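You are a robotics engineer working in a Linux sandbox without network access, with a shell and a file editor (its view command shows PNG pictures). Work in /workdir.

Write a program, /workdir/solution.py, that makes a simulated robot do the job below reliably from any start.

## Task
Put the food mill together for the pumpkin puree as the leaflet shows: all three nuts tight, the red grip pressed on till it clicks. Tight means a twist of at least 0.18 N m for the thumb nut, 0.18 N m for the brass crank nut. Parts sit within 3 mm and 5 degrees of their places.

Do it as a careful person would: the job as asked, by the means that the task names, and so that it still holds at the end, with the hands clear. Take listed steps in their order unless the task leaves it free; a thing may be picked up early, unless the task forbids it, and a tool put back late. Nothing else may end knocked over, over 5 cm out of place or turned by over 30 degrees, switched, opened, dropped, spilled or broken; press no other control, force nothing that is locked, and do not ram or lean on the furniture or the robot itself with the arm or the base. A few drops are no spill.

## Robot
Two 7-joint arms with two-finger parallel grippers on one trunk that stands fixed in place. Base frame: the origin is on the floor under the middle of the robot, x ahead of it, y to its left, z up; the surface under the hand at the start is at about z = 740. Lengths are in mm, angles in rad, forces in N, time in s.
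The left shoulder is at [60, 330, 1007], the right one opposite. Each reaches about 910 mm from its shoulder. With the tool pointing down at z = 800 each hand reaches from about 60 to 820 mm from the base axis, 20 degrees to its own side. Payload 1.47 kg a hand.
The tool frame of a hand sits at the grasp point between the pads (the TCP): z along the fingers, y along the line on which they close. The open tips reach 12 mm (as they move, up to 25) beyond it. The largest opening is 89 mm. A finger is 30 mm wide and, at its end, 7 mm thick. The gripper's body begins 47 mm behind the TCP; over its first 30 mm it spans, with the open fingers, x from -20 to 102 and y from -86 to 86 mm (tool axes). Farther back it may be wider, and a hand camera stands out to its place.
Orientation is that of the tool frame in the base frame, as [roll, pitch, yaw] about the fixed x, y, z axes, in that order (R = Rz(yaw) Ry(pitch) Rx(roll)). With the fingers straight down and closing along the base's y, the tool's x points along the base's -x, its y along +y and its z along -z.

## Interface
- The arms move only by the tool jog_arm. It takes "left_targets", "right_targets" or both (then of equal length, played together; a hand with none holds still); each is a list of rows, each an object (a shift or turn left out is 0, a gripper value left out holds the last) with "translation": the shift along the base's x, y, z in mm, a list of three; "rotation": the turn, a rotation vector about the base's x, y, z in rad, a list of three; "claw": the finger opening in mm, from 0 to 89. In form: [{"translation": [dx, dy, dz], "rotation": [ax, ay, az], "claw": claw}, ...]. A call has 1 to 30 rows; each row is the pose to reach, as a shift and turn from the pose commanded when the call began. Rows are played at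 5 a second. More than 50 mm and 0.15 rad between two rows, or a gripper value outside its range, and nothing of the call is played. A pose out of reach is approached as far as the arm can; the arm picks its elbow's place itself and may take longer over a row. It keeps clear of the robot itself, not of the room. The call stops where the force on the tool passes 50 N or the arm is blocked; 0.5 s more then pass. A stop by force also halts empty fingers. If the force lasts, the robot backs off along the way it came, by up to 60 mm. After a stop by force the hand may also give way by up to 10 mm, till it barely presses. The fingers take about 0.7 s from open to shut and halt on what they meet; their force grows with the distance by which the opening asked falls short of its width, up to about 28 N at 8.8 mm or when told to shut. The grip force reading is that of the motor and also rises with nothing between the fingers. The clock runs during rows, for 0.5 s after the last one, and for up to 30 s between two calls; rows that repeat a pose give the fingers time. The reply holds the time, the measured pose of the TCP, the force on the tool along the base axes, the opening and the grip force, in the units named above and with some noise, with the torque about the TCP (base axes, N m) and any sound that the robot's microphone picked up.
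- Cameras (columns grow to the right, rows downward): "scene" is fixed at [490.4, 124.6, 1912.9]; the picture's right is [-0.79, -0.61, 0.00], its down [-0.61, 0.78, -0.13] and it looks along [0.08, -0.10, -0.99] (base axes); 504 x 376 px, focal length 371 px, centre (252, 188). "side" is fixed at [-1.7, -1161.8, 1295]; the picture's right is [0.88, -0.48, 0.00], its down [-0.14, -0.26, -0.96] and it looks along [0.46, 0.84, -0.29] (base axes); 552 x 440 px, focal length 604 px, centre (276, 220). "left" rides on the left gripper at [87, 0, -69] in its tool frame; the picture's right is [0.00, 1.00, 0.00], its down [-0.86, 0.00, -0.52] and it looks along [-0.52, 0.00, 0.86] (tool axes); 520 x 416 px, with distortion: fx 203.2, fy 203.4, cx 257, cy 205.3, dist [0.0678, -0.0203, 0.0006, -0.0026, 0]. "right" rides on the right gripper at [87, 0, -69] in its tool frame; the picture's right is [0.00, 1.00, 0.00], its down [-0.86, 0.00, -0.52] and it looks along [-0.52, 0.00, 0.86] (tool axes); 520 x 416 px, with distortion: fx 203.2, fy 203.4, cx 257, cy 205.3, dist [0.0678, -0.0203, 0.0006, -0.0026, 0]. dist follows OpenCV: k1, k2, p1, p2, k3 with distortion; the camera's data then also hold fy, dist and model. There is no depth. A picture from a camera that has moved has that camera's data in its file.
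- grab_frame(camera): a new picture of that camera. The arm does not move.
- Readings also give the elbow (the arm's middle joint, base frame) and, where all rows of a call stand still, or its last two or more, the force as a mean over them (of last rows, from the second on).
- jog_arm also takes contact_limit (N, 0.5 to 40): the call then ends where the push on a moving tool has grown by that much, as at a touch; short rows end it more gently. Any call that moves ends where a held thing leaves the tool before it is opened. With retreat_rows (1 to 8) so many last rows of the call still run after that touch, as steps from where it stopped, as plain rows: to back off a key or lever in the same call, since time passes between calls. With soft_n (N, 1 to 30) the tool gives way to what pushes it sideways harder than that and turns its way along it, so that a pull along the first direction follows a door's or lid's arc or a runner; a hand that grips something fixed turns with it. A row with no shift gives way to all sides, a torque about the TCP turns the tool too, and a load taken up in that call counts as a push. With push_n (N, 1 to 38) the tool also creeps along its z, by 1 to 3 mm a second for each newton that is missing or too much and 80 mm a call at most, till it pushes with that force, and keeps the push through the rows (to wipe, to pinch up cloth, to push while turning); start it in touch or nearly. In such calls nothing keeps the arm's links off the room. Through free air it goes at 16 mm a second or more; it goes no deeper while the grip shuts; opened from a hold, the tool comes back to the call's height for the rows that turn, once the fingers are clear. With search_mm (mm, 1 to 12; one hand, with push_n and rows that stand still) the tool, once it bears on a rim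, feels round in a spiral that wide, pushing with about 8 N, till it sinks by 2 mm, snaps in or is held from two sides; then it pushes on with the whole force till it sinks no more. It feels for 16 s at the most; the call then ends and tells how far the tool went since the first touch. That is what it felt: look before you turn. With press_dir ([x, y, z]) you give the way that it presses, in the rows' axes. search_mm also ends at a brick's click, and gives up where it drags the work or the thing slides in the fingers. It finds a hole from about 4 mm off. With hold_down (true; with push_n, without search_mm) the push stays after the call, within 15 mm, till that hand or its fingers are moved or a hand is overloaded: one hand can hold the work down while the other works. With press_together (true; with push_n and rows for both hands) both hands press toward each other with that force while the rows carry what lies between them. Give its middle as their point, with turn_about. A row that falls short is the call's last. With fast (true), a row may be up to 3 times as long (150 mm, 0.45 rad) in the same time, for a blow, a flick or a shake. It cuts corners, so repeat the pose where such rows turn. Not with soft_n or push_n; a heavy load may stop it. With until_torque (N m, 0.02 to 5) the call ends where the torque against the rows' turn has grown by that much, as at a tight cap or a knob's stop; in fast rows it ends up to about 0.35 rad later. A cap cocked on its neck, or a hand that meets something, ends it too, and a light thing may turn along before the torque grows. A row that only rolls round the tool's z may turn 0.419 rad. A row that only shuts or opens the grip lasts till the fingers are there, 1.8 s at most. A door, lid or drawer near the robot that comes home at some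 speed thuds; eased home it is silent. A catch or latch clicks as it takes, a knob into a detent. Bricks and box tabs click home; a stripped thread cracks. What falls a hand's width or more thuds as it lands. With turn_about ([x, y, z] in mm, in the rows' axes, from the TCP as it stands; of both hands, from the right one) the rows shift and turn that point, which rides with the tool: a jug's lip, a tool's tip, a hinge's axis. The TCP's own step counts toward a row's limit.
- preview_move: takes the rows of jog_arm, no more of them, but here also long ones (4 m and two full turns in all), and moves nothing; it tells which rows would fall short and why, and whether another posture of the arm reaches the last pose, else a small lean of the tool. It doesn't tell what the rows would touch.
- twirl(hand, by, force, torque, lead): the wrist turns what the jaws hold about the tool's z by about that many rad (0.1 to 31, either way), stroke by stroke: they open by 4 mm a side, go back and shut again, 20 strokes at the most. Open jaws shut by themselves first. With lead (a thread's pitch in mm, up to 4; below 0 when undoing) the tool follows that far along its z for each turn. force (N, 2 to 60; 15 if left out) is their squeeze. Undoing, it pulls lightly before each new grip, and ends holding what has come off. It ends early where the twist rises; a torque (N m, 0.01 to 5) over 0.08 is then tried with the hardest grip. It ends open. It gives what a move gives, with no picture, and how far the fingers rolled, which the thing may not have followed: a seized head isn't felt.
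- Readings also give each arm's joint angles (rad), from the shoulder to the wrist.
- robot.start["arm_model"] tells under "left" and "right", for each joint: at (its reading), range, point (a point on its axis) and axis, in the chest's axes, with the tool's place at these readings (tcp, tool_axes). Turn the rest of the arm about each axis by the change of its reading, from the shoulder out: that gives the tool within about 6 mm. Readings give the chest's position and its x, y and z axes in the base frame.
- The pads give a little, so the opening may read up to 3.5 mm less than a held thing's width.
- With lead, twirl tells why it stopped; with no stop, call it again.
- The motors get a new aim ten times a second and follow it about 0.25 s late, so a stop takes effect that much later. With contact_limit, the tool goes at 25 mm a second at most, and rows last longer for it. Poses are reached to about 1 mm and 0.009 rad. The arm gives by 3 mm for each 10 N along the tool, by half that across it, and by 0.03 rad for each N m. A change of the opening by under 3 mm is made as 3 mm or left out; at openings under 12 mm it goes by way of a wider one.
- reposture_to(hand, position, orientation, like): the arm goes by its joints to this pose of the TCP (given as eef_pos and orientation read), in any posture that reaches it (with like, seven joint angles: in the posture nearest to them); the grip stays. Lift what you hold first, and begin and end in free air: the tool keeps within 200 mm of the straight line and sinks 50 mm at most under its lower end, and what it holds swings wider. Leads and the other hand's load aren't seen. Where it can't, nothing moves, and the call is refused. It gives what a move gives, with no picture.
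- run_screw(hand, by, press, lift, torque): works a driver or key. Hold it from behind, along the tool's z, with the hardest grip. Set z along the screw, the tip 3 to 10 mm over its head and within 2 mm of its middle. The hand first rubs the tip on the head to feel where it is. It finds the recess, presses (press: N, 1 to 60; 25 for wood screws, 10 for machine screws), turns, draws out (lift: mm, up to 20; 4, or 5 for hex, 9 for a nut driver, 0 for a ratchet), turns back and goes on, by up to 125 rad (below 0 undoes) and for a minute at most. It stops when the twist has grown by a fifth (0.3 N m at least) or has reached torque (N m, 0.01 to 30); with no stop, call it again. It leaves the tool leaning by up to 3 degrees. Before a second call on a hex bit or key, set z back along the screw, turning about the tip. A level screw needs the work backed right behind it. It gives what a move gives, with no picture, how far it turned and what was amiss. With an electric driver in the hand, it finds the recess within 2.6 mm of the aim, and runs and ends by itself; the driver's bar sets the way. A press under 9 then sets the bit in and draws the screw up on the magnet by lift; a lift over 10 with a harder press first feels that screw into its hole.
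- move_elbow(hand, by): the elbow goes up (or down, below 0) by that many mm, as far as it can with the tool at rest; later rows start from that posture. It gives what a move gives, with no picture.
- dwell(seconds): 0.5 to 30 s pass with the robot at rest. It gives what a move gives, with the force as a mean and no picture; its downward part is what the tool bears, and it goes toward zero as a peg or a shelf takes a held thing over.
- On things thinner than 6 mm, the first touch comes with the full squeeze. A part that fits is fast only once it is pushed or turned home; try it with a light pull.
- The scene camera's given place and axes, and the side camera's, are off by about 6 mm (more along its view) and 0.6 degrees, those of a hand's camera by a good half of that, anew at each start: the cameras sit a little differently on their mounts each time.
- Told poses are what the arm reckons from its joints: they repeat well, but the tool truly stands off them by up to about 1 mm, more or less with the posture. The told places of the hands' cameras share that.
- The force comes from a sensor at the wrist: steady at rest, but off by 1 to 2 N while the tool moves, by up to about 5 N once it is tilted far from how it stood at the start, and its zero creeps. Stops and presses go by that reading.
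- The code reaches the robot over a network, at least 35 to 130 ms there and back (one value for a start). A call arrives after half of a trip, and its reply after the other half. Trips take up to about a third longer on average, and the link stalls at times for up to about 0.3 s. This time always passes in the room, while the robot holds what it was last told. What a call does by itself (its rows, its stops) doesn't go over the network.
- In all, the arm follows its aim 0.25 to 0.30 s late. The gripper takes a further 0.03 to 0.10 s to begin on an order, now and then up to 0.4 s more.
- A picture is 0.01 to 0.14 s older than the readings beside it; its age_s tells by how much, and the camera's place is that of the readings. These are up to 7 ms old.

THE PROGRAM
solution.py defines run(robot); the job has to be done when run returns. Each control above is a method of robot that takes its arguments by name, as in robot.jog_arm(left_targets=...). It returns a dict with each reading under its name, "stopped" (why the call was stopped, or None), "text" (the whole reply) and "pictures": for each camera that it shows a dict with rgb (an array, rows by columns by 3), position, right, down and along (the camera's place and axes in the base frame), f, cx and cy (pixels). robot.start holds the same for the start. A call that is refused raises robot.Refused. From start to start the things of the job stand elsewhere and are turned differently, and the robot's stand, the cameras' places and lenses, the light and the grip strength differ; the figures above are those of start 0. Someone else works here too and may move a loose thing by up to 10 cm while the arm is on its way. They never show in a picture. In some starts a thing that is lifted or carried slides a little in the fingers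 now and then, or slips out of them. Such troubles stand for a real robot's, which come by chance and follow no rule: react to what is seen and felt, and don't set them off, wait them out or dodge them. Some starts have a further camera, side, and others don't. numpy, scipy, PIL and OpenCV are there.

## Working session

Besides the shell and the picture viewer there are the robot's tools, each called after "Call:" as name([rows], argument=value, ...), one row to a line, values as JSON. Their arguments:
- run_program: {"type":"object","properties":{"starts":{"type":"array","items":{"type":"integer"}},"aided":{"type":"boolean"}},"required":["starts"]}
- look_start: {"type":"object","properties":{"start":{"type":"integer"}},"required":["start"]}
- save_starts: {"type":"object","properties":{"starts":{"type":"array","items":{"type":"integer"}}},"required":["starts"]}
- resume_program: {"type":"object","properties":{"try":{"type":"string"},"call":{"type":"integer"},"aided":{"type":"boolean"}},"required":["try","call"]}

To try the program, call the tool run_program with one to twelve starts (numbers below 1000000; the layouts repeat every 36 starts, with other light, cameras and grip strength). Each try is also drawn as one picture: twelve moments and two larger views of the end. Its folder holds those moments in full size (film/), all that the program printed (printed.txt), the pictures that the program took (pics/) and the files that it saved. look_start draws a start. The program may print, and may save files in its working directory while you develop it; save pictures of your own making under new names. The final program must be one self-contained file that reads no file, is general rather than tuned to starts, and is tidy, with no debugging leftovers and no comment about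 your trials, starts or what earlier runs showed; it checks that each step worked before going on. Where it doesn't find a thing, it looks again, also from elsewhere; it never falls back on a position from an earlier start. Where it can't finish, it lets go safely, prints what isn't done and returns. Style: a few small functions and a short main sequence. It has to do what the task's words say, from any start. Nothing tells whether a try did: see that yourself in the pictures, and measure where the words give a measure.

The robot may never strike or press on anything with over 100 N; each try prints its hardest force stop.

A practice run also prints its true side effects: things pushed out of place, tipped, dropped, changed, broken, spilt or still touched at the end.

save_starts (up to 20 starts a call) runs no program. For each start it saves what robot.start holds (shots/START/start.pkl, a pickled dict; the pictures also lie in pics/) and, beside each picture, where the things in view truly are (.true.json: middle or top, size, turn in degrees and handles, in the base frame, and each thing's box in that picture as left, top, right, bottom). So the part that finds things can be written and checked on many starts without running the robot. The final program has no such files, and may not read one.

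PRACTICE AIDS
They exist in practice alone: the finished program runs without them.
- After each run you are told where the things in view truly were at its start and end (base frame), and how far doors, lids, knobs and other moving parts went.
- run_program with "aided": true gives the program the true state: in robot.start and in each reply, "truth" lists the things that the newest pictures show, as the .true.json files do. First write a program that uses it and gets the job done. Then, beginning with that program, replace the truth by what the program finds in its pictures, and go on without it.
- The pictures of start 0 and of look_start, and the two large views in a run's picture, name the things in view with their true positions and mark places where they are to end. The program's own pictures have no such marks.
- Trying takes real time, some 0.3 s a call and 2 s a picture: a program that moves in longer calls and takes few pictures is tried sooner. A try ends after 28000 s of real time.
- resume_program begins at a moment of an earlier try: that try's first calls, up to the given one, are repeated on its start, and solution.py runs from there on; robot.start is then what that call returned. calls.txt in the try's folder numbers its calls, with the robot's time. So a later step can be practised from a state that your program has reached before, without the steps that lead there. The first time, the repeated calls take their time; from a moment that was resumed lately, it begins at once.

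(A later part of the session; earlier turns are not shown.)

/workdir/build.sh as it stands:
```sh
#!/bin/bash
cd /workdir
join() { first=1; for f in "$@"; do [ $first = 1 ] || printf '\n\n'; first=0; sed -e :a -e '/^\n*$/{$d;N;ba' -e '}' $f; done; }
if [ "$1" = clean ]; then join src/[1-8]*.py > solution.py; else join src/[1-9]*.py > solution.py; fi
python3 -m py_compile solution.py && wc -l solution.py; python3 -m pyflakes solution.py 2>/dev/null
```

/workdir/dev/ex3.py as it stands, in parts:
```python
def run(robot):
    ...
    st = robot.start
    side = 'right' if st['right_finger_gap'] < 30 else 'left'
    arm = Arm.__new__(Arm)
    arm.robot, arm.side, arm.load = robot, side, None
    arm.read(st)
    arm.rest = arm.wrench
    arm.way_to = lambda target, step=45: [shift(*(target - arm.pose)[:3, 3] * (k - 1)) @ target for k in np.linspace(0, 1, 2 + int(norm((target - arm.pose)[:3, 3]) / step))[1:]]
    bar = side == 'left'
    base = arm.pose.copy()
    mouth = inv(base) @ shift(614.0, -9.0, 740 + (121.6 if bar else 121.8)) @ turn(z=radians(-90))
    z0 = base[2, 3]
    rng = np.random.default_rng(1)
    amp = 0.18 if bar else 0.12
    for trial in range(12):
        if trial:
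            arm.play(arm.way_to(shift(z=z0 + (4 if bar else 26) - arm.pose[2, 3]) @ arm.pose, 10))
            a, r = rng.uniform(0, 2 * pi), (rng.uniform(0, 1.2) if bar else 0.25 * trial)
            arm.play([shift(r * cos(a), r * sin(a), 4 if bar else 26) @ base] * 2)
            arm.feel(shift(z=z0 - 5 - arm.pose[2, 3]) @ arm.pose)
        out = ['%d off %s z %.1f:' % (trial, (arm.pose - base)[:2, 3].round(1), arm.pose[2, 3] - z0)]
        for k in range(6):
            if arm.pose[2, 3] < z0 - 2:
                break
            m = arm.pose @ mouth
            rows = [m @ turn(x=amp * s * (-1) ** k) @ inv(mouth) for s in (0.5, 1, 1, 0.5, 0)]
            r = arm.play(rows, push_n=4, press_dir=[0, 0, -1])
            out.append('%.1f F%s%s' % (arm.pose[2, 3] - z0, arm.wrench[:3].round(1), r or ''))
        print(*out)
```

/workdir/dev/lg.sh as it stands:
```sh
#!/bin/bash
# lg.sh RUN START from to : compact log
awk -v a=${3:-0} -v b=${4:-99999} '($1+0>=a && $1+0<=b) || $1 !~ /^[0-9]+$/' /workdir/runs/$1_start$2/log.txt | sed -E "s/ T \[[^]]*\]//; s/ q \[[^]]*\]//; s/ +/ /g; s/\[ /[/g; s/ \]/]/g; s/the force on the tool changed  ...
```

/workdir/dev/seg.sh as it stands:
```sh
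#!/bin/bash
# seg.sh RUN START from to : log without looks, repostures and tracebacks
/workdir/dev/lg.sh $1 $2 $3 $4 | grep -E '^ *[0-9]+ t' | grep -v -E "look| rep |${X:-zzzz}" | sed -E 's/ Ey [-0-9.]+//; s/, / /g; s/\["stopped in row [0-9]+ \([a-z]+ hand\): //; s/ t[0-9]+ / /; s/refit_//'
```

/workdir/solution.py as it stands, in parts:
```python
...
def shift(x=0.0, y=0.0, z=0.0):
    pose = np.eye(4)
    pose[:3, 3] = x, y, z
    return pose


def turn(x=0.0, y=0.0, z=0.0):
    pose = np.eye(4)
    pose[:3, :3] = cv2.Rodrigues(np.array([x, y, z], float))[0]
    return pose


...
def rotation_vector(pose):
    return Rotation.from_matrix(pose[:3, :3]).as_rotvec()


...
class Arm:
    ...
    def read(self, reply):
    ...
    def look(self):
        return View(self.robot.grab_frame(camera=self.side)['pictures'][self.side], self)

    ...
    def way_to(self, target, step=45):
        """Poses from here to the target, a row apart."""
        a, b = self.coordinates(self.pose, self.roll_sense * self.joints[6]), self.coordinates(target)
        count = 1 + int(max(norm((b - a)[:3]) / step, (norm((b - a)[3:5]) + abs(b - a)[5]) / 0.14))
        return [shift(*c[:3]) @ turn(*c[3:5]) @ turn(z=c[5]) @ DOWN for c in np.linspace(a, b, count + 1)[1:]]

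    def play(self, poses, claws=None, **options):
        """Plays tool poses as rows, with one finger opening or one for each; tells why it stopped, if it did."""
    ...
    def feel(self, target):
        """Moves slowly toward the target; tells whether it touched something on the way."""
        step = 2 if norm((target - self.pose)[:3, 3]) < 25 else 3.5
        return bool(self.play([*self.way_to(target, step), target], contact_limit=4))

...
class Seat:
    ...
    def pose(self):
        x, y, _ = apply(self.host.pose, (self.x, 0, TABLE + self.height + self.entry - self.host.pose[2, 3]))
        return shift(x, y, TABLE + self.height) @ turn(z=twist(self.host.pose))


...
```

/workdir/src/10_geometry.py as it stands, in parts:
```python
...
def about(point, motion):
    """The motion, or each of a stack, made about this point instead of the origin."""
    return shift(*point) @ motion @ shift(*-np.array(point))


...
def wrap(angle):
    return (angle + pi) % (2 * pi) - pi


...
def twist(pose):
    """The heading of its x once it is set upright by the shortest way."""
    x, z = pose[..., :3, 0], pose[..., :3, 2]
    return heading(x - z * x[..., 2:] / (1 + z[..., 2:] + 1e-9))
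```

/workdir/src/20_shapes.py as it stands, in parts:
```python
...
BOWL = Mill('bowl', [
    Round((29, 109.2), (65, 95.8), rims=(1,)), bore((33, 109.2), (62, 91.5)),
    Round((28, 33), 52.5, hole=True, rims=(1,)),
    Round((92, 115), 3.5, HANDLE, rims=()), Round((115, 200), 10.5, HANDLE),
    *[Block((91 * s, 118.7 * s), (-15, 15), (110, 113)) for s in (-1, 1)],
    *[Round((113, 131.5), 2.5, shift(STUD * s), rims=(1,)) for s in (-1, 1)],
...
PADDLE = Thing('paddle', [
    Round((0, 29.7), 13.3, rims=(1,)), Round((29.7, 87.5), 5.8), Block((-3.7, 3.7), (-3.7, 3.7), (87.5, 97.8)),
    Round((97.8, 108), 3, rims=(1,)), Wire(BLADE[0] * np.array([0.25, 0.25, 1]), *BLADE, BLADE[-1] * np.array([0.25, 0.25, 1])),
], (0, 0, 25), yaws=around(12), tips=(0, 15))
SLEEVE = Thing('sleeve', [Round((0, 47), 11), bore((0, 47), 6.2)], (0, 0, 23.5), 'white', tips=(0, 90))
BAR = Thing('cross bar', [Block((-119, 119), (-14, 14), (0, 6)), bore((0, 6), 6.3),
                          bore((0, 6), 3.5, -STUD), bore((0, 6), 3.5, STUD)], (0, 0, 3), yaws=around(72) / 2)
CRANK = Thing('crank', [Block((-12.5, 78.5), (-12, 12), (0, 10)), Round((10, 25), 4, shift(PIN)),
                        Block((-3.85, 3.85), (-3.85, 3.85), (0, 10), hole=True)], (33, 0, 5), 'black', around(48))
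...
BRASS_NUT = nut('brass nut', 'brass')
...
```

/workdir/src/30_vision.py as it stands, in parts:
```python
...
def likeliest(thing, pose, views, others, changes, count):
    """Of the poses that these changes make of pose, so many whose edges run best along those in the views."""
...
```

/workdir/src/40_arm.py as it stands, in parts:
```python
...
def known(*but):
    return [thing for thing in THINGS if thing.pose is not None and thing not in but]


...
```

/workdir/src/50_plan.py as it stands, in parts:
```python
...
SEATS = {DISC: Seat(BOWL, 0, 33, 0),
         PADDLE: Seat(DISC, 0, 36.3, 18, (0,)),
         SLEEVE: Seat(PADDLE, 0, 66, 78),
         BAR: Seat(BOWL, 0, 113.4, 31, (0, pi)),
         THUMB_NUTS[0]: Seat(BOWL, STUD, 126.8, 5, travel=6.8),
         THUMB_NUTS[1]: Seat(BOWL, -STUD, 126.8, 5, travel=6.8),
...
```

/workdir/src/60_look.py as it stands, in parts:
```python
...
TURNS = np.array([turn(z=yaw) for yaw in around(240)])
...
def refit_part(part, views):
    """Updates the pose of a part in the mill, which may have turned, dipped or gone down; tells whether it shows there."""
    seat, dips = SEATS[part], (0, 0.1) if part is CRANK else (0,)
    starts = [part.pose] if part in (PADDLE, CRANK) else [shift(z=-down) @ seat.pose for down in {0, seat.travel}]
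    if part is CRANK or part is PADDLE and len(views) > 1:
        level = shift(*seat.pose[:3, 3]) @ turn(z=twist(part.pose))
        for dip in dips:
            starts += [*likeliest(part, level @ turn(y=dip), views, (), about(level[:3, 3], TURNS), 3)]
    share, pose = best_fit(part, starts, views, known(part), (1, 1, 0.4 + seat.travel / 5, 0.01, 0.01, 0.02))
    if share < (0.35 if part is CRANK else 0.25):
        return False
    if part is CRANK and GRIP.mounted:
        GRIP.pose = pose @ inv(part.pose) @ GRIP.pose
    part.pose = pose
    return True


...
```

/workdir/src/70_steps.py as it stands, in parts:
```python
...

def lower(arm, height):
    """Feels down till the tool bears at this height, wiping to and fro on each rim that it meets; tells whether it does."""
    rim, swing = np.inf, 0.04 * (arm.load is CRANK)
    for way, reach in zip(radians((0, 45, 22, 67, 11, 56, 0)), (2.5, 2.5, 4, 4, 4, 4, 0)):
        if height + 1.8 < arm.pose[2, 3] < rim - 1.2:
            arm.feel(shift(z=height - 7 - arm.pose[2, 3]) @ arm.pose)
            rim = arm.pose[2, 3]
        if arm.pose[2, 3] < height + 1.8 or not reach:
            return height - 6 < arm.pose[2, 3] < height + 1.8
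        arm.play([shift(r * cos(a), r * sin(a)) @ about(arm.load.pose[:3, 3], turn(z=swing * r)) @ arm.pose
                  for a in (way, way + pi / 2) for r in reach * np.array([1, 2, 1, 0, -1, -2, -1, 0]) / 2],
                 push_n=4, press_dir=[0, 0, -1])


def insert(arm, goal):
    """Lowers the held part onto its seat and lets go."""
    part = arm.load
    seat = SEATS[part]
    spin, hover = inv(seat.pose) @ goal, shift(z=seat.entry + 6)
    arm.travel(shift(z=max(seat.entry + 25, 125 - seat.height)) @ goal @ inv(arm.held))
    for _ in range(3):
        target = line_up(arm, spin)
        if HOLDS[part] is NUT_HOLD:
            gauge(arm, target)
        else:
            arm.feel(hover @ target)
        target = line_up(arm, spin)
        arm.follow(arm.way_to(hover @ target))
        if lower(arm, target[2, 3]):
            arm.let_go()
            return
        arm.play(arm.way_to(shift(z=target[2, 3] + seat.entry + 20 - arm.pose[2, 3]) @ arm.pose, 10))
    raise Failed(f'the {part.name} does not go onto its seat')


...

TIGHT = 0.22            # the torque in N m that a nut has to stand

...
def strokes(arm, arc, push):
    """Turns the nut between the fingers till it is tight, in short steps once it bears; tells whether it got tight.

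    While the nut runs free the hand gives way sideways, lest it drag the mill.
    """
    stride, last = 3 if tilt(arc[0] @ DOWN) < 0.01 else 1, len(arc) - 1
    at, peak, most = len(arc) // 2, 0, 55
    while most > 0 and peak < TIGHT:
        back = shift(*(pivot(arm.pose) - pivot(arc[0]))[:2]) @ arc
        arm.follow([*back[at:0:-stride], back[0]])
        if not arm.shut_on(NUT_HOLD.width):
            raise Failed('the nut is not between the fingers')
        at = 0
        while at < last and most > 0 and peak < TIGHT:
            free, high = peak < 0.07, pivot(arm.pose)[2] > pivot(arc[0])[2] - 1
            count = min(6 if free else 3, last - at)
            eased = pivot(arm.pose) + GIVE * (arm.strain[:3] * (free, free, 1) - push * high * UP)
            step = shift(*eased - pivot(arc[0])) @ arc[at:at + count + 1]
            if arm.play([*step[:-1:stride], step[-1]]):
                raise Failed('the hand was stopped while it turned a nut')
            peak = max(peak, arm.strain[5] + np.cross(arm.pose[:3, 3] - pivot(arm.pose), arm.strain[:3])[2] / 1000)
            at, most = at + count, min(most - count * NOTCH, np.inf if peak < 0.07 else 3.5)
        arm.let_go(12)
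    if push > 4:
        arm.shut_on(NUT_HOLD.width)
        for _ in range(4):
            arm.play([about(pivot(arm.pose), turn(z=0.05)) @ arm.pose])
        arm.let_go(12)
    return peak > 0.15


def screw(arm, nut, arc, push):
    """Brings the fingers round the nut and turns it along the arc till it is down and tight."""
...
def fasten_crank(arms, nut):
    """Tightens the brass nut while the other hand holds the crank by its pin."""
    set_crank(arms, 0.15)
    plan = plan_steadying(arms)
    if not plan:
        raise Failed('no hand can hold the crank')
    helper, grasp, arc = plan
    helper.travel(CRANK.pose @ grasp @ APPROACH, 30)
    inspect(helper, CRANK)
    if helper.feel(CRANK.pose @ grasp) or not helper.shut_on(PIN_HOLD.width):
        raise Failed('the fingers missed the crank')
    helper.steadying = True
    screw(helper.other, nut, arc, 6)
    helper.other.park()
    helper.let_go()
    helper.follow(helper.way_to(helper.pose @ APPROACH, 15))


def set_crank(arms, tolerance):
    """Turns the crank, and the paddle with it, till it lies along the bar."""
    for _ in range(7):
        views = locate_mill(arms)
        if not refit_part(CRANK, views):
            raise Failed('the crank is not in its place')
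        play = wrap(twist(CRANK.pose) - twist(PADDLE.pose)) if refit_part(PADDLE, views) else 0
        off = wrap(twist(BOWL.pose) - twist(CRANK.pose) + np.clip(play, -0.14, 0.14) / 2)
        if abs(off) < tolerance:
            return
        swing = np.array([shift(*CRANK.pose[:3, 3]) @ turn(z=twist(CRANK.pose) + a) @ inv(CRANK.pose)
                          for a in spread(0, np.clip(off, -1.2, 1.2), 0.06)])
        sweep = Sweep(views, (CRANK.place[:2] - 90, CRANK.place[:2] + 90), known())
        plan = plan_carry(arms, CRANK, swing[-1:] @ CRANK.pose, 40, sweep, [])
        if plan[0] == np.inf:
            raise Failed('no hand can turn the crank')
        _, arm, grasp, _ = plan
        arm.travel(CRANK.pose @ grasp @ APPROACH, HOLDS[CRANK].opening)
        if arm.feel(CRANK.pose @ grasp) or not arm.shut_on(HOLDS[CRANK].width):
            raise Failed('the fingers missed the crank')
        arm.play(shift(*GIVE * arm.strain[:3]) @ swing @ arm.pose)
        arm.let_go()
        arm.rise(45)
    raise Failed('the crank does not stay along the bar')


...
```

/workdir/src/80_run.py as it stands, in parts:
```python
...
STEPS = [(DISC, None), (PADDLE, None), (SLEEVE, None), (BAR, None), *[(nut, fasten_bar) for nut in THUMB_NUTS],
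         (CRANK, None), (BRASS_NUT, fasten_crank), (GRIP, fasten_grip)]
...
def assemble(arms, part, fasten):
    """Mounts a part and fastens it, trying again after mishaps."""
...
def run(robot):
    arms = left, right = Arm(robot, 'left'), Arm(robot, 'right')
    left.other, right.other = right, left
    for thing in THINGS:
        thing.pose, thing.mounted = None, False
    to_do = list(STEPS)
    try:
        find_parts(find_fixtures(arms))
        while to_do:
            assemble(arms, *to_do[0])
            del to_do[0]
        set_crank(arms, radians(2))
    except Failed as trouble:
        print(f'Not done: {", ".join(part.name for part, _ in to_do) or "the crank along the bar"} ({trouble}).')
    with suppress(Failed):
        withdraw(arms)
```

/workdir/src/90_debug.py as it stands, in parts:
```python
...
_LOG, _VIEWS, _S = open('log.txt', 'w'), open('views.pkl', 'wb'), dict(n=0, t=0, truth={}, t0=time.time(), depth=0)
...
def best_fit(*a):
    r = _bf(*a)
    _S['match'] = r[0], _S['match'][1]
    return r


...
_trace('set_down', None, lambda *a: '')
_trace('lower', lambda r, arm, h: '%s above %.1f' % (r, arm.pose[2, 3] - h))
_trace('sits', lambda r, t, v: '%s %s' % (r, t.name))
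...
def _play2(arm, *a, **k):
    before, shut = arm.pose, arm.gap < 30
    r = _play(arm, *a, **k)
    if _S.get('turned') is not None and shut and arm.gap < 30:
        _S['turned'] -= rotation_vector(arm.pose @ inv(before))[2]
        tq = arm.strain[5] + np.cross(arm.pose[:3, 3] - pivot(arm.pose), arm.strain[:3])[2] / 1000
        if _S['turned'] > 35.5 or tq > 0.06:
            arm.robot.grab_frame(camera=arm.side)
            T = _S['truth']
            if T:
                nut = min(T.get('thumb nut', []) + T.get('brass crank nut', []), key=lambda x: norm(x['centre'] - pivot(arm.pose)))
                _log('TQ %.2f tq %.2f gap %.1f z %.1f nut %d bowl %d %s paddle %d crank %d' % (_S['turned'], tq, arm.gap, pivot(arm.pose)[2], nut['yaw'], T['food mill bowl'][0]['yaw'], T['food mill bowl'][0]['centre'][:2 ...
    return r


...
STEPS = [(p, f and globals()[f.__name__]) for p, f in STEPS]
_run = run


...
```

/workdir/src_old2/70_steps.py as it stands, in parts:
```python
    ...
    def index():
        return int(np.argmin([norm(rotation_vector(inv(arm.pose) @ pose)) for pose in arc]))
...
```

View /workdir/runs/021_start38/film.png

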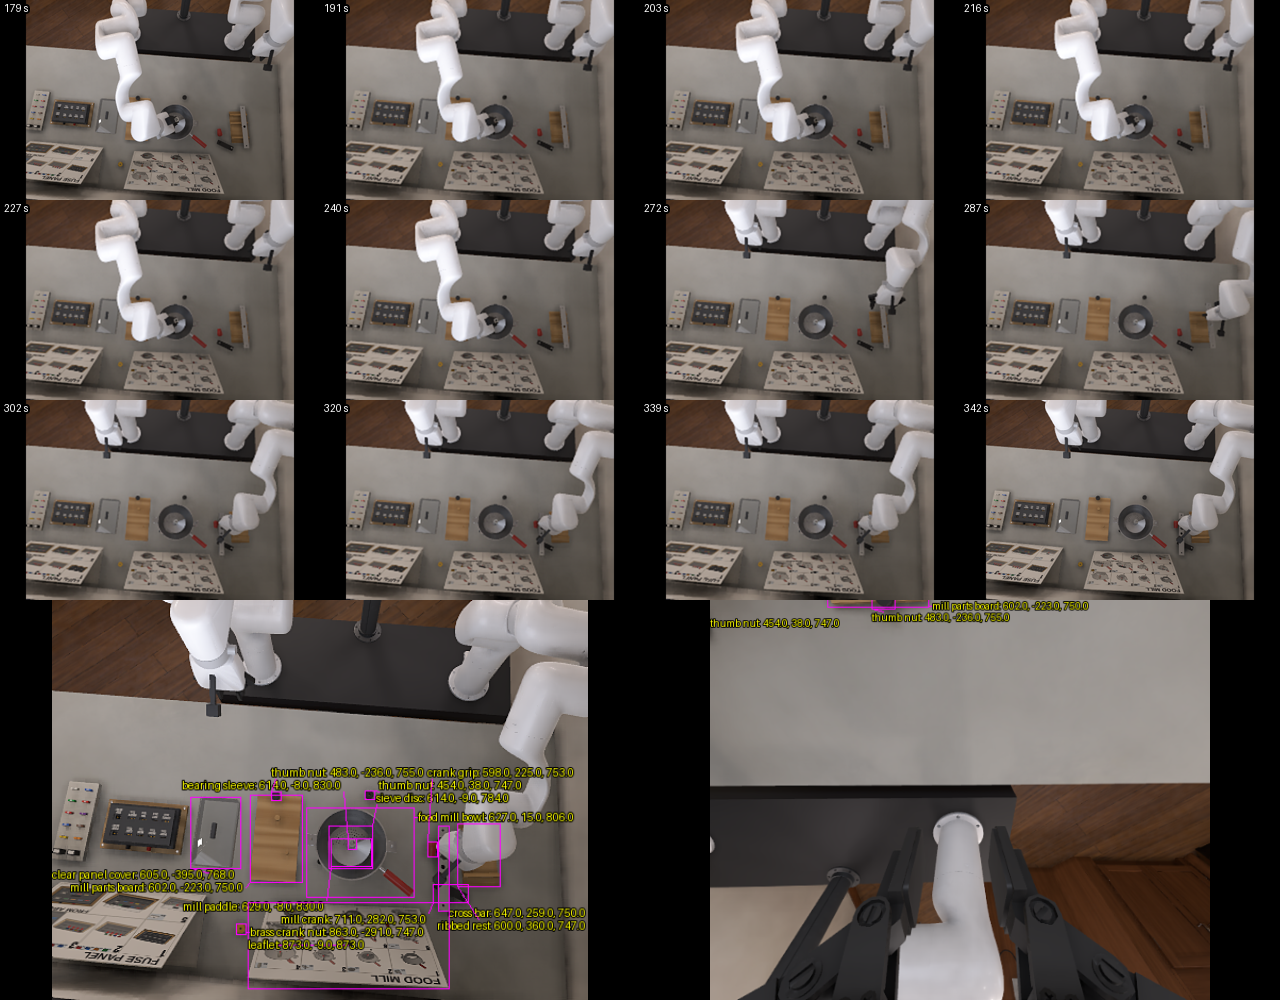

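```bash
cd /workdir && ls runs/021_start38 runs/021_start38/film; head -5 runs/021_start38/calls.txt; sed -n '140,152p' runs/021_start38/calls.txt;  W=150 X='refit_mill|load match' dev/seg.sh 019 38 188 260 | grep -E '^ *[0-9]+ (=|>|FAILED)' | head -40
```

```text
runs/021_start38:
calls.txt
film
film.png
printed.txt
solution.py

runs/021_start38/film:
00_179s.png
01_191s.png
02_203s.png
03_216s.png
04_227s.png
05_240s.png
06_272s.png
07_287s.png
08_302s.png
09_320s.png
10_339s.png
11_342s.png
1 3.6 s reposture_to
2 7.2 s reposture_to
3 8.2 s jog_arm
4 8.3 s grab_frame
5 10.6 s reposture_to
140 283.8 s jog_arm
141 285.2 s jog_arm
142 286.6 s jog_arm
143 288.7 s reposture_to
144 289.9 s jog_arm
145 290.1 s grab_frame
146 293.9 s jog_arm
147 294.1 s grab_frame
148 296.1 s jog_arm
149 299.7 s jog_arm
150 301.3 s jog_arm
151 302.4 s jog_arm
152 303.4 s jog_arm
 195 > locate cross bar
 202 = find 0.71 cross bar [593.7 385. 757.6] y5.5 t1.1 ERR [-3.3 -0. -0.4] (y5 t0)
 202 = stand_upright cross bar [593.5 385. 757.6] y5.5 t0.0 ERR [-3.5 -0. -0.4] (y5 t0)
 202 = plan_carry 1.63 left lean 0>0 yaw 5>-89 goal [615.3 -7.6 853.4]
 202 > pick cross bar
 207 = pick m0.83 gap 27.9 cross bar [594. 385. 757.3] y5.5 t0.0 ERR [-3. -0. -0.7] (y5 t0)
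 207 > insert 
 211 = load from [-40.2 -0. 25.] moved [1. 1.7 0.4] [0.1 -0.6 -0.2] cross bar [613.8 -8.4 912.7] y-89.1 t0.6 ERR [-2.2 0.6 -1.3] (y-89 t0)
 213 = load from [-39.2 1.7 25.4] moved [0.3 -0.3 0.] [0.1 -0.2 -0.] cross bar [612.3 -8.3 893.3] y-89.1 t0.6 ERR [-1.7 0.7 -0.7] (y-89 t1)
 215 = lower True above -0.9
 216 = insert 
 218 = part True m0.60/140 cross bar [612.1 -8.3 856.3] y-89.8 t0.0 ERR [-1.9 0.7 -0.7] (y-90 t0)
 218 = sits True cross bar
 218 = assemble DONE cross bar
 218 > assemble first thumb nut
 218 > locate first thumb nut
 225 = find 0.72 first thumb nut [483.9 -234.9 753.2] y2.2 t1.9 ERR [0.9 1.1 -1.8] (y-110 t0)
 225 = stand_upright first thumb nut [483.7 -234.9 753.2] y2.2 t0.0 ERR [0.7 1.1 -1.8] (y-110 t0)
 225 = plan_carry 0.84 right lean 8>8 yaw 77>15 goal [612.7 -114.6 866.8]
 225 > pick first thumb nut
 230 = pick m0.69 gap 25.5 first thumb nut [483.4 -235. 753.9] y2.2 t0.0 ERR [0.4 1. -1.1] (y-110 t0)
 230 > insert 
 234 = load from [-1.3 -0.6 29.1] moved [1.6 0.5 -0.1] [-0.3 4.8 -0.] first thumb nut [612.7 -114.3 904.6] y-59.5 t4.8 ERR [0.7 1.7 -1.4] (
 237 = gauge first thumb nut [617. -118.5 889.5] y-59.7 t0.1 ERR [5. -2.5 -16.5] (y-172 t1)
 238 = load from [0.4 -0.1 27.8] moved [0.9 -0.2 0.2] [0. 0.3 -0.] first thumb nut [617.8 -118.1 889.3] y-59.7 t0.2 ERR [1.8 1.9 -0.7] (y-1
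 241 = lower True above -1.4
 242 = insert 
 244 = part True m0.65/59 first thumb nut [614.9 -115.3 872.4] y-90.1 t0.0 ERR [0.9 1.7 -0.6] (y-173 t0)
 244 = sits True first thumb nut
 244 > fasten_bar 
 244 > screw right arc 37 pitch 0
 247 = part True m0.69/59 first thumb nut [614.3 -115.7 871.7] y-90.7 t0.0 ERR [0.3 1.3 -1.3] (y-173 t0)
```

```bash
cd /workdir && python3 - <<'EOF'
s=open('dev/ex3.py').read()
s=s.replace("    base = arm.pose.copy()\n","""    if bar and arm.pose[1, 3] > 200:
        arm.play(arm.way_to(shift(z=150) @ arm.pose, 20))
        end = shift(614.2, 33.3, 930)
        end[:3, :3] = Rotation.from_euler('xyz', [180, -4.9, -89.8], degrees=True).as_matrix()
        a = arm.pose
        rv = rotation_vector(end @ inv(a))
        rows = []
        for k in np.linspace(0, 1, 25)[1:]:
            p = turn(*rv * k) @ a
            p[:3, 3] = a[:3, 3] + k * (end - a)[:3, 3]
            rows.append(p)
        print(arm.play(rows), arm.gap)
        arm.play([end] * 2)
        arm.look = lambda: robot.grab_frame(camera='left')
        print([t for t in arm.look()['truth'] if 'bar' in t['name'] or 'paddle' in t['name']])
        print(arm.feel(shift(z=-47) @ end), arm.pose[:3, 3], arm.gap)
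        if arm.pose[2, 3] < 886:
            arm.play([shift(z=888 - arm.pose[2, 3]) @ arm.pose] * 2)
    base = arm.pose.copy()
""")
open('dev/ex3.py','w').write(s)
EOF
cat src/[1-7]*.py dev/ex3.py > solution.py; python3 -m py_compile solution.py
```

```text
(no output)
```

Call:
resume_program(try="019_start38", call=141, aided=true)

```text
start 38: the program ran to its end; ended at 407 s after 80 calls; force stops 0; side effects: ml bar is still touched; picture: runs/022_start38/film.png
truly, at the start (base frame, mm): food mill bowl middle [627.0, 15.0, 806.0], turned -90.0 degrees; sieve disc middle [538.0, 213.0, 750.0], turned -87.0 degrees; mill paddle middle [631.0, -243.0, 802.0], turned 177.0 degrees; bearing sleeve middle [759.0, -211.0, 750.0], turned 92.0 degrees; cross bar middle [597.0, 385.0, 758.0], turned 6.0 degrees; mill crank middle [711.0, 281.0, 752.0], turned 69.0 degrees; thumb nut middle [454.0, 38.0, 747.0], turned 118.0 degrees; thumb nut middle [483.0, -236.0, 755.0], turned -110.0 degrees; brass crank nut middle [863.0, -291.0, 747.0], turned -74.0 degrees; crank grip middle [643.0, 247.0, 753.0], turned 116.0 degrees; clear panel cover middle [605.0, -395.0, 768.0], turned 0.0 degrees; fuse holder middle [605.0, -810.0, 749.0], turned -90.0 degrees
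truly, at the end (base frame, mm): food mill bowl middle [627.0, 15.0, 806.0], turned -90.0 degrees; sieve disc middle [614.0, -9.0, 784.0], turned -102.0 degrees; mill paddle middle [629.0, -10.0, 830.0], turned -90.0 degrees; bearing sleeve middle [615.0, -10.0, 830.0], turned -38.0 degrees; cross bar middle [615.0, -11.0, 861.0], turned -90.0 degrees; mill crank middle [711.0, 281.0, 752.0], turned 69.0 degrees; thumb nut middle [454.0, 38.0, 747.0], turned 118.0 degrees; thumb nut middle [483.0, -236.0, 755.0], turned -110.0 degrees; brass crank nut middle [863.0, -291.0, 747.0], turned -74.0 degrees; crank grip middle [643.0, 247.0, 753.0], turned 116.0 degrees; leaflet middle [873.0, -9.0, 873.0], turned -87.0 degrees; mill parts board middle [602.0, -223.0, 750.0], turned -88.0 degrees; ribbed rest middle [600.0, 360.0, 747.0], turned -84.0 degrees; clear panel cover middle [605.0, -395.0, 768.0], turned 0.0 degrees
None 27.9
[{'name': 'mill paddle', 'centre': [629.0, -8.0, 830.0], 'size': [110.0, 78.0, 108.0], 'yaw': -90.0, 'tilt': 0, 'foot_top_z': [776.0, 884.0]}, {'name': 'cross bar', 'centre': [615.0, -11.0, 907.0], 'size': [238.0, 28.0, 6.0], 'yaw': -90.0, 'tilt': 1, 'foot_top_z': [902.0, 912.0]}]
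True [614.   33.3 889.4] 27.9
0 off [0. 0.] z 0.0: 0.1 F[-1.   1.5  3.2] -0.1 F[0.2 0.5 1.9] 0.0 F[0.  0.6 2. ] 0.0 F[0.2 0.8 2.2] 0.1 F[-0.2  1.3  2.9] 0.0 F[0.8 1.  2.2]
1 off [-0.2 -0.1] z 0.0: -0.1 F[-0.1  0.6  2.7] -0.1 F[1.4 0.3 1.8] -0.1 F[0.8 1.1 3. ] -0.2 F[0.5 1.1 2.7] -0.1 F[-0.1  1.3  3.8] -0.1 F[1.1 0.5 2.8]
2 off [ 0.8 -0.1] z -0.1: -0.3 F[-1.1  0.5  2.3] -0.3 F[-1.2  0.4  2.1] -0.4 F[-1.7  0.5  2.4] -0.4 F[-0.9  0.1  2.6] -0.4 F[-1.4  0.6  2.8] -0.3 F[-1.3  0.2  2.9]
3 off [0.3 0.5] z -0.5: -0.7 F[-0.6  0.5  3.1] -0.7 F[-0.9  0.7  3. ] -0.8 F[-0.8  0.3  2.5] -0.7 F[-0.8  0.6  2.2] -0.5 F[-0.9  0.4  3.4] -0.7 F[-0.5  0.3  2.2]
4 off [ 0.9 -0.2] z -0.1: -0.2 F[-0.8  1.1  2.5] -0.3 F[-1.   0.4  2.2] -0.3 F[-1.   0.1  1.7] -2.2 F[-0.3  0.3 -1.3]
5 off [ 0.  -0.2] z -0.4: -0.5 F[-0.6  0.6  3. ] -0.6 F[-0.4  0.9  3.5] -0.4 F[0.3 0.4 2.5] -0.3 F[0.2 1.  2.9] -0.1 F[0.4 0.8 2.8] -5.8 F[-0.1  1.1 -1.4]
6 off [ 0.7 -0.6] z 0.0: -0.1 F[-2.1  1.3  3.6] -0.1 F[-1.3  0.6  1.9] -0.1 F[-1.1  0.3  2.8] -3.2 F[-0.7  0.2 -1.4]
7 off [-0.8  0.8] z -5.4:
8 off [0.5 0. ] z -5.0:
9 off [-0.6  0.9] z -5.6:
10 off [0.7 0.1] z 0.0: 0.0 F[-0.8  0.4  2.4] -5.7 F[-0.4 -0.1 -1.3]
11 off [ 0.7 -0.4] z 0.0: -0.2 F[0.2 0.2 2.3] -4.8 F[ 0.   0.5 -1.3]
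```

```bash
cd /workdir && python3 - <<'EOF'
s=open('dev/ex3.py').read()
s=s.replace("rng.uniform(0, 1.2) if bar","rng.uniform(0, 2.0) if bar")
s=s.replace("for k in range(6):","for k, slide in enumerate(np.diff([0, 0, 0, 2, 2, 2, 2, -2, -2, -2, -2, 2, 2, 2, 2])):")
s=s.replace("rows = [m @ turn","rows = [m @ shift(slide) @ turn")
s=s.replace("out.append('%.1f F%s%s' % (arm.pose[2, 3] - z0, arm.wrench[:3].round(1), r or ''))","out.append('%.1f(%.1f %.1f)%s' % (arm.pose[2, 3] - z0, (arm.pose - base)[1, 3], arm.wrench[1], r or ''))")
s=s.replace("        print(*out)","        print(*out, [t['centre'][:2] for t in arm.look()['truth'] if t['name'] in ('food mill bowl', 'sieve disc', 'cross bar')])")
open('dev/ex3.py','w').write(s)
EOF
cat src/[1-7]*.py dev/ex3.py > solution.py; python3 -m py_compile solution.py
```

```text
(no output)
```

Call:
resume_program(try="019_start38", call=141, aided=true)

```text
start 38: the program ran to its end; ended at 411 s after 94 calls; force stops 0; side effects: ml bar is still touched; picture: runs/023_start38/film.png
truly, at the start (base frame, mm): food mill bowl middle [627.0, 15.0, 806.0], turned -90.0 degrees; sieve disc middle [538.0, 213.0, 750.0], turned -87.0 degrees; mill paddle middle [631.0, -243.0, 802.0], turned 177.0 degrees; bearing sleeve middle [759.0, -211.0, 750.0], turned 92.0 degrees; cross bar middle [597.0, 385.0, 758.0], turned 6.0 degrees; mill crank middle [711.0, 281.0, 752.0], turned 69.0 degrees; thumb nut middle [454.0, 38.0, 747.0], turned 118.0 degrees; thumb nut middle [483.0, -236.0, 755.0], turned -110.0 degrees; brass crank nut middle [863.0, -291.0, 747.0], turned -74.0 degrees; crank grip middle [643.0, 247.0, 753.0], turned 116.0 degrees; clear panel cover middle [605.0, -395.0, 768.0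], turned 0.0 degrees; fuse holder middle [605.0, -810.0, 749.0], turned -90.0 degrees
truly, at the end (base frame, mm): food mill bowl middle [628.0, 15.0, 806.0], turned -90.0 degrees; sieve disc middle [615.0, -9.0, 784.0], turned -102.0 degrees; mill paddle middle [630.0, -10.0, 830.0], turned -90.0 degrees; bearing sleeve middle [615.0, -9.0, 830.0], turned -38.0 degrees; cross bar middle [616.0, -10.0, 861.0], turned -90.0 degrees; mill crank middle [711.0, 281.0, 752.0], turned 69.0 degrees; thumb nut middle [454.0, 38.0, 747.0], turned 118.0 degrees; thumb nut middle [483.0, -236.0, 755.0], turned -110.0 degrees; brass crank nut middle [863.0, -291.0, 747.0], turned -74.0 degrees; crank grip middle [643.0, 247.0, 753.0], turned 116.0 degrees; leaflet middle [873.0, -9.0, 873.0], turned -87.0 degrees; mill parts board middle [602.0, -223.0, 750.0], turned -88.0 degrees; ribbed rest middle [600.0, 360.0, 747.0], turned -84.0 degrees; clear panel cover middle [605.0, -395.0, 768.0], turned 0.0 degrees
None 27.9
[{'name': 'mill paddle', 'centre': [629.0, -8.0, 830.0], 'size': [110.0, 78.0, 108.0], 'yaw': -90.0, 'tilt': 0, 'foot_top_z': [776.0, 884.0]}, {'name': 'cross bar', 'centre': [615.0, -11.0, 908.0], 'size': [238.0, 28.0, 6.0], 'yaw': -90.0, 'tilt': 1, 'foot_top_z': [904.0, 913.0]}]
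True [614.7  33.3 887.6] 27.9
0 off [0. 0.] z 0.0: -0.1(0.1 0.8) -0.3(0.2 0.4) -0.2(0.0 3.4) -0.2(-0.1 2.7) -0.2(-0.1 4.0) -0.1(-0.2 3.0) -3.9(1.6 -2.8) [[627.0, 15.0], [614.0, -9.0], [615.0, -9.0]]
1 off [-1.5  0. ] z 0.0: -0.1(0.2 1.0) -0.2(0.3 0.4) 0.1(-0.2 3.7) 0.1(-0.2 3.9) 0.1(-0.3 3.3) 0.1(-0.2 2.4) -3.4(1.3 -1.2) [[627.0, 15.0], [614.0, -9.0], [614.0, -9.0]]
2 off [0.1 1.5] z -0.1: -0.3(1.6 0.7) -4.4(1.3 -1.9) [[627.0, 15.0], [614.0, -9.0], [616.0, -9.0]]
3 off [0.3 1.5] z -0.4: -0.6(1.4 0.9) -5.5(1.6 -1.3) [[627.0, 15.0], [614.0, -9.0], [616.0, -9.0]]
4 off [ 0.2 -0.1] z -0.3: -0.2(-0.2 2.7) -0.3(-0.1 2.7) -0.1(-0.3 4.4) -0.1(-0.5 3.8) -0.2(-0.6 4.5) -0.3(-0.8 3.5) -0.4(0.5 -0.2) -4.4(1.0 -3.1) [[627.0, 15.0], [614.0, -9.0], [616.0, -10.0]]
5 off [0.3 0.6] z 0.0: -6.8(0.6 0.1) [[627.0, 15.0], [614.0, -9.0], [616.0, -10.0]]
6 off [ 0.3 -1. ] z 0.2: 0.0(-0.8 0.8) -0.1(-0.8 0.8) 0.1(-0.9 2.6) 0.2(-1.0 2.6) 0.2(-1.1 3.8) 0.2(-1.0 2.6) -4.6(0.5 -0.1) [[628.0, 15.0], [615.0, -9.0], [616.0, -10.0]]
7 off [-0.3  0.8] z -5.2: [[628.0, 15.0], [615.0, -9.0], [616.0, -10.0]]
8 off [-0.3  0.8] z -5.1: [[627.0, 15.0], [615.0, -9.0], [616.0, -10.0]]
9 off [0.6 1. ] z 0.2: 0.0(1.0 0.0) -5.7(0.6 -0.9) [[628.0, 15.0], [615.0, -9.0], [617.0, -10.0]]
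10 off [0.9 0.7] z -0.4: -6.0(0.6 0.4) [[628.0, 15.0], [615.0, -9.0], [617.0, -10.0]]
11 off [ 0.7 -0.7] z 0.1: 0.0(-0.6 0.4) -0.1(-0.5 0.7) 0.3(-0.8 3.3) 0.3(-0.8 2.6) 0.4(-0.9 3.5) 0.4(-0.9 2.9) -5.0(0.6 -1.2) [[628.0, 15.0], [615.0, -9.0], [616.0, -10.0]]
```

```bash
cd /workdir && for s in 38 71; do grep -E 'TQ|> screw' runs/019_start$s/log.txt | sed -E 's/ +/ /g; s/ t[0-9]+ w[0-9]+//; s/ gap / g/; s/ bowl .*paddle/ p/' | awk '/screw/{print; next} $5>0.03||$3>37.5{print}' | cut -c1-70 | paste - - ; done
```

```text
 244 > screw right arc 37 pitch 0	 323 TQ 38.28 tq 0.11 g24.1 z 871.6 nut 175 p -90 crank 69
 328 TQ 38.65 tq 0.34 g24.1 z 872.6 nut 159 p -90 crank 69	 357 > screw left arc 37 pitch 0
 436 TQ 38.29 tq 0.05 g24.1 z 871.3 nut 176 p -91 crank 69	 441 TQ 39.07 tq 0.39 g24.1 z 872.5 nut 137 p -92 crank 69
 557 > screw left arc 24 pitch 0	 646 TQ 36.67 tq 0.05 g24.1 z 885.3 nut -2 p -98 crank -91
 651 TQ 37.46 tq 0.04 g24.1 z 886.2 nut -53 p -98 crank -91	 653 TQ 38.27 tq 0.05 g24.1 z 885.8 nut -98 p -98 crank -92
 655 TQ 39.06 tq 0.08 g24.1 z 885.7 nut -144 p -99 crank -92	 657 TQ 39.46 tq 0.11 g24.1 z 885.6 nut -166 p -99 crank -92
 659 TQ 39.73 tq 0.15 g24.1 z 885.5 nut 178 p -99 crank -92	 664 TQ 40.13 tq 0.17 g24.8 z 886.2 nut 156 p -100 crank -92
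 666 TQ 40.54 tq 0.18 g24.8 z 886.0 nut 132 p -100 crank -93	 668 TQ 40.93 tq 0.27 g24.8 z 885.9 nut 110 p -100 crank -93
 672 TQ 40.88 tq 0.07 g24.5 z 885.1 nut 110 p -99 crank -92	 674 TQ 40.84 tq -0.05 g24.5 z 885.0 nut 111 p -99 crank -91
 676 TQ 40.79 tq -0.11 g24.1 z 885.0 nut 113 p -98 crank -91	 678 TQ 40.75 tq -0.11 g24.1 z 885.0 nut 115 p -98 crank -91
 198 > screw left arc 37 pitch 0	 277 TQ 37.51 tq -0.00 g24.3 z 872.2 nut 78 p 9 crank -20
 279 TQ 38.29 tq 0.32 g24.0 z 872.1 nut 34 p 9 crank -20	 308 > screw left arc 37 pitch 0
 389 TQ 38.26 tq 0.18 g24.0 z 872.0 nut -118 p 6 crank -20	 394 TQ 38.65 tq 0.36 g24.0 z 872.3 nut -135 p 6 crank -20
 465 > screw right arc 12 pitch 32	 600 TQ 37.30 tq 0.06 g24.0 z 893.3 nut -67 p -4 crank 4
 602 TQ 37.97 tq 0.10 g24.0 z 892.8 nut -106 p -4 crank 5	 607 TQ 38.37 tq 0.10 g24.3 z 893.2 nut -132 p -4 crank 5
 609 TQ 38.75 tq 0.31 g24.3 z 893.0 nut -154 p -5 crank 4	 613 TQ 38.71 tq -0.01 g24.3 z 891.9 nut -154 p -4 crank 4
 615 TQ 38.66 tq -0.15 g24.0 z 891.9 nut -153 p -4 crank 5	 617 TQ 38.61 tq -0.18 g24.0 z 892.0 nut -152 p -3 crank 5
 619 TQ 38.56 tq -0.21 g24.0 z 891.9 nut -150 p -3 crank 6	
```

```bash
cd /workdir && cp -r src src_old4 && python3 - <<'EOF'
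import re
p='src/70_steps.py'; s=open(p).read()
a=s.index('def lower('); b=s.index('def insert(')
s=s[:a]+'''def jiggles(part):
    """Runs of small motions, in the frame of the part's seat, that help it over a rim.

    Wiping finds a stud or pin. The loose shaft would only go along with that, so parts are rocked onto it.
    """
    swing, roll = 0.04 * (part is CRANK), {SLEEVE: 0.12, BAR: 0.18}.get(part)
    wipes = [[shift(r * cos(a), r * sin(a)) @ turn(z=swing * r) for a in (way, way + pi / 2)
              for r in reach * np.array([1, 2, 1, 0, -1, -2, -1, 0]) / 2]
             for way, reach in zip(radians((0, 45, 22, 67, 11, 56)), (2.5, 2.5, 4, 4, 4, 4))]
    if not roll:
        return wipes
    rocks = [[shift(slide * on) @ turn(x=side * roll * share) for on, share in zip((1, 1, 1, 1, 1, 0), (0, 0.5, 1, 1, 0.5, 0))]
             for slide in (0, 2.5, -2.5, 4, -4) for side in (1, -1)]
    return rocks[:6] + wipes[:2] + rocks[2:]


def lower(arm, target):
    """Feels down till the tool bears at the target's height, jiggling on each rim that it meets; tells whether it does."""
    mouth, height, rim = inv(target) @ SEATS[arm.load].pose, target[2, 3], np.inf
    for jiggle in [*jiggles(arm.load), None]:
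        if height + 1.8 < arm.pose[2, 3] < rim - 1.2:
            arm.feel(shift(z=height - 7 - arm.pose[2, 3]) @ arm.pose)
            rim = arm.pose[2, 3]
        if arm.pose[2, 3] < height + 1.8 or not jiggle:
            return height - 6 < arm.pose[2, 3] < height + 1.8
        arm.play(arm.pose @ mouth @ jiggle @ inv(mouth), push_n=4, press_dir=[0, 0, -1])


'''+s[b:]
s=s.replace("if lower(arm, target[2, 3]):","if lower(arm, target):")
s=s.replace("TIGHT = 0.22            # the torque in N m that a nut has to stand","TIGHT, AMPLE = 0.18, 0.3        # the torque in N m that a nut has to stand, and that at which the hand stops")
s=s.replace("peak < TIGHT","peak < AMPLE")
s=s.replace("count = min(6 if free else 3, last - at)","count = min(6 if free and most > 20 else 3, last - at)")
a=s.index("    if push > 4:"); b=s.index("    return peak > 0.15")
s=s[:a]+"    return peak >= TIGHT"+s[b+len("    return peak > 0.15"):]
s=s.replace("""    helper.steadying = True
    screw(helper.other, nut, arc, 6)""","""    helper.steadying = True
    screw(helper.other, nut, arc, 12)""")
s=s.replace("""        play = wrap(twist(CRANK.pose) - twist(PADDLE.pose)) if refit_part(PADDLE, views) else 0
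        off = wrap(twist(BOWL.pose) - twist(CRANK.pose) + np.clip(play, -0.14, 0.14) / 2)
""","""        off = wrap(twist(BOWL.pose) - twist(CRANK.pose))
""")
open(p,'w').write(s)
p='src/90_debug.py'; s=open(p).read()
s=s.replace("lambda r, arm, h: '%s above %.1f' % (r, arm.pose[2, 3] - h)","lambda r, arm, h: '%s above %.1f' % (r, arm.pose[2, 3] - h[2, 3])")
s=s.replace("if _S['turned'] > 35.5 or tq > 0.06:","if _S['turned'] > 36.5 or tq > 0.06 or arm.other.steadying and _S['turned'] % 6 < 0.85:")
open(p,'w').write(s)
EOF
grep -n "fastened\|mounted" src/*.py | cut -c1-150
```

```text
src/20_shapes.py:102:    mounted: bool = False
src/20_shapes.py:137:        if BAR.mounted:
src/20_shapes.py:141:            if part.mounted:
src/50_plan.py:56:    travel: float = 0               # how far it goes down when it is fastened
src/60_look.py:25:    views, height = [], max([930] + [thing.place[2] + 75 for thing in known() if thing.mounted])
src/60_look.py:83:    loose = sorted((part for part in PARTS if not part.mounted), key=lambda part: part is not first)
src/60_look.py:124:    for thing in [BOWL, *(part for part in PARTS if part.mounted)]:
src/60_look.py:142:    others = [thing for thing in known(BOWL) if not thing.mounted]
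src/60_look.py:163:    if part is CRANK and GRIP.mounted:
src/70_steps.py:103:    part.pose, part.mounted = seat.pose, True
src/70_steps.py:104:    part.mounted = refit_mill(views) and refit_part(part, views)
src/70_steps.py:105:    if not part.mounted:
src/70_steps.py:109:    return part.mounted
src/80_run.py:24:            if not part.mounted:
src/80_run.py:26:            if part.mounted:
src/80_run.py:41:        thing.pose, thing.mounted = None, False
src/90_debug.py:66:                     poses=[t.pose for t in THINGS], mounted=[t.mounted for t in THINGS]), _VIEWS)
```

```bash
cd /workdir && python3 - <<'EOF'
p='src/20_shapes.py'; s=open(p).read()
s=s.replace("    mounted: bool = False\n","    mounted: bool = False\n    done: bool = False      # mounted, and fastened if it has to be\n")
open(p,'w').write(s)
p='src/60_look.py'; s=open(p).read()
old=s[s.index("    seat, dips = SEATS[part], (0, 0.1)"):s.index("    share, pose = best_fit(part, starts, views, known(part), (1, 1")]
new='''    seat, dips = SEATS[part], (0, 0.1) if part is CRANK and not BRASS_NUT.done else (0,)
    starts = [part.pose] if part is PADDLE else [shift(z=-down) @ seat.pose for down in {0, seat.travel}]
    if part is CRANK or part is PADDLE and len(views) > 1:
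        level = shift(*seat.pose[:3, 3]) @ turn(z=twist(part.pose))
        for dip in dips:
            starts += [level @ turn(y=dip), *likeliest(part, level @ turn(y=dip), views, (), about(level[:3, 3], TURNS), 3)]
'''
s=s.replace(old,new)
open(p,'w').write(s)
p='src/70_steps.py'; s=open(p).read()
s=s.replace("peak < 0.07","peak < 0.09")
open(p,'w').write(s)
p='src/80_run.py'; s=open(p).read()
s=s.replace("""            if part.mounted:
                return fasten and fasten(arms, part)
""","""            if part.mounted and fasten:
                fasten(arms, part)
            part.done = part.mounted
            if part.done:
                return
""")
s=s.replace("thing.pose, thing.mounted = None, False","thing.pose, thing.mounted, thing.done = None, False, False")
s=s.replace("    to_do = list(STEPS)\n","")
s=s.replace("""        while to_do:
            assemble(arms, *to_do[0])
            del to_do[0]
""","""        for part, fasten in STEPS:
            assemble(arms, part, fasten)
""")
s=s.replace("""        print(f'Not done: {", ".join(part.name for part, _ in to_do) or "the crank along the bar"} ({trouble}).')""","""        undone = ', '.join(part.name for part, _ in STEPS if not part.done)
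        print(f'Not done: {undone or "the crank along the bar"} ({trouble}).')""")
open(p,'w').write(s)
p='src/90_debug.py'; s=open(p).read()
s=s.replace("_run = run\n","""_RECHECK = True
if _RECHECK:
    STEPS.insert(6, STEPS[4])
_run = run
""")
open(p,'w').write(s)
EOF
./build.sh
```

```text
1750 solution.py
```

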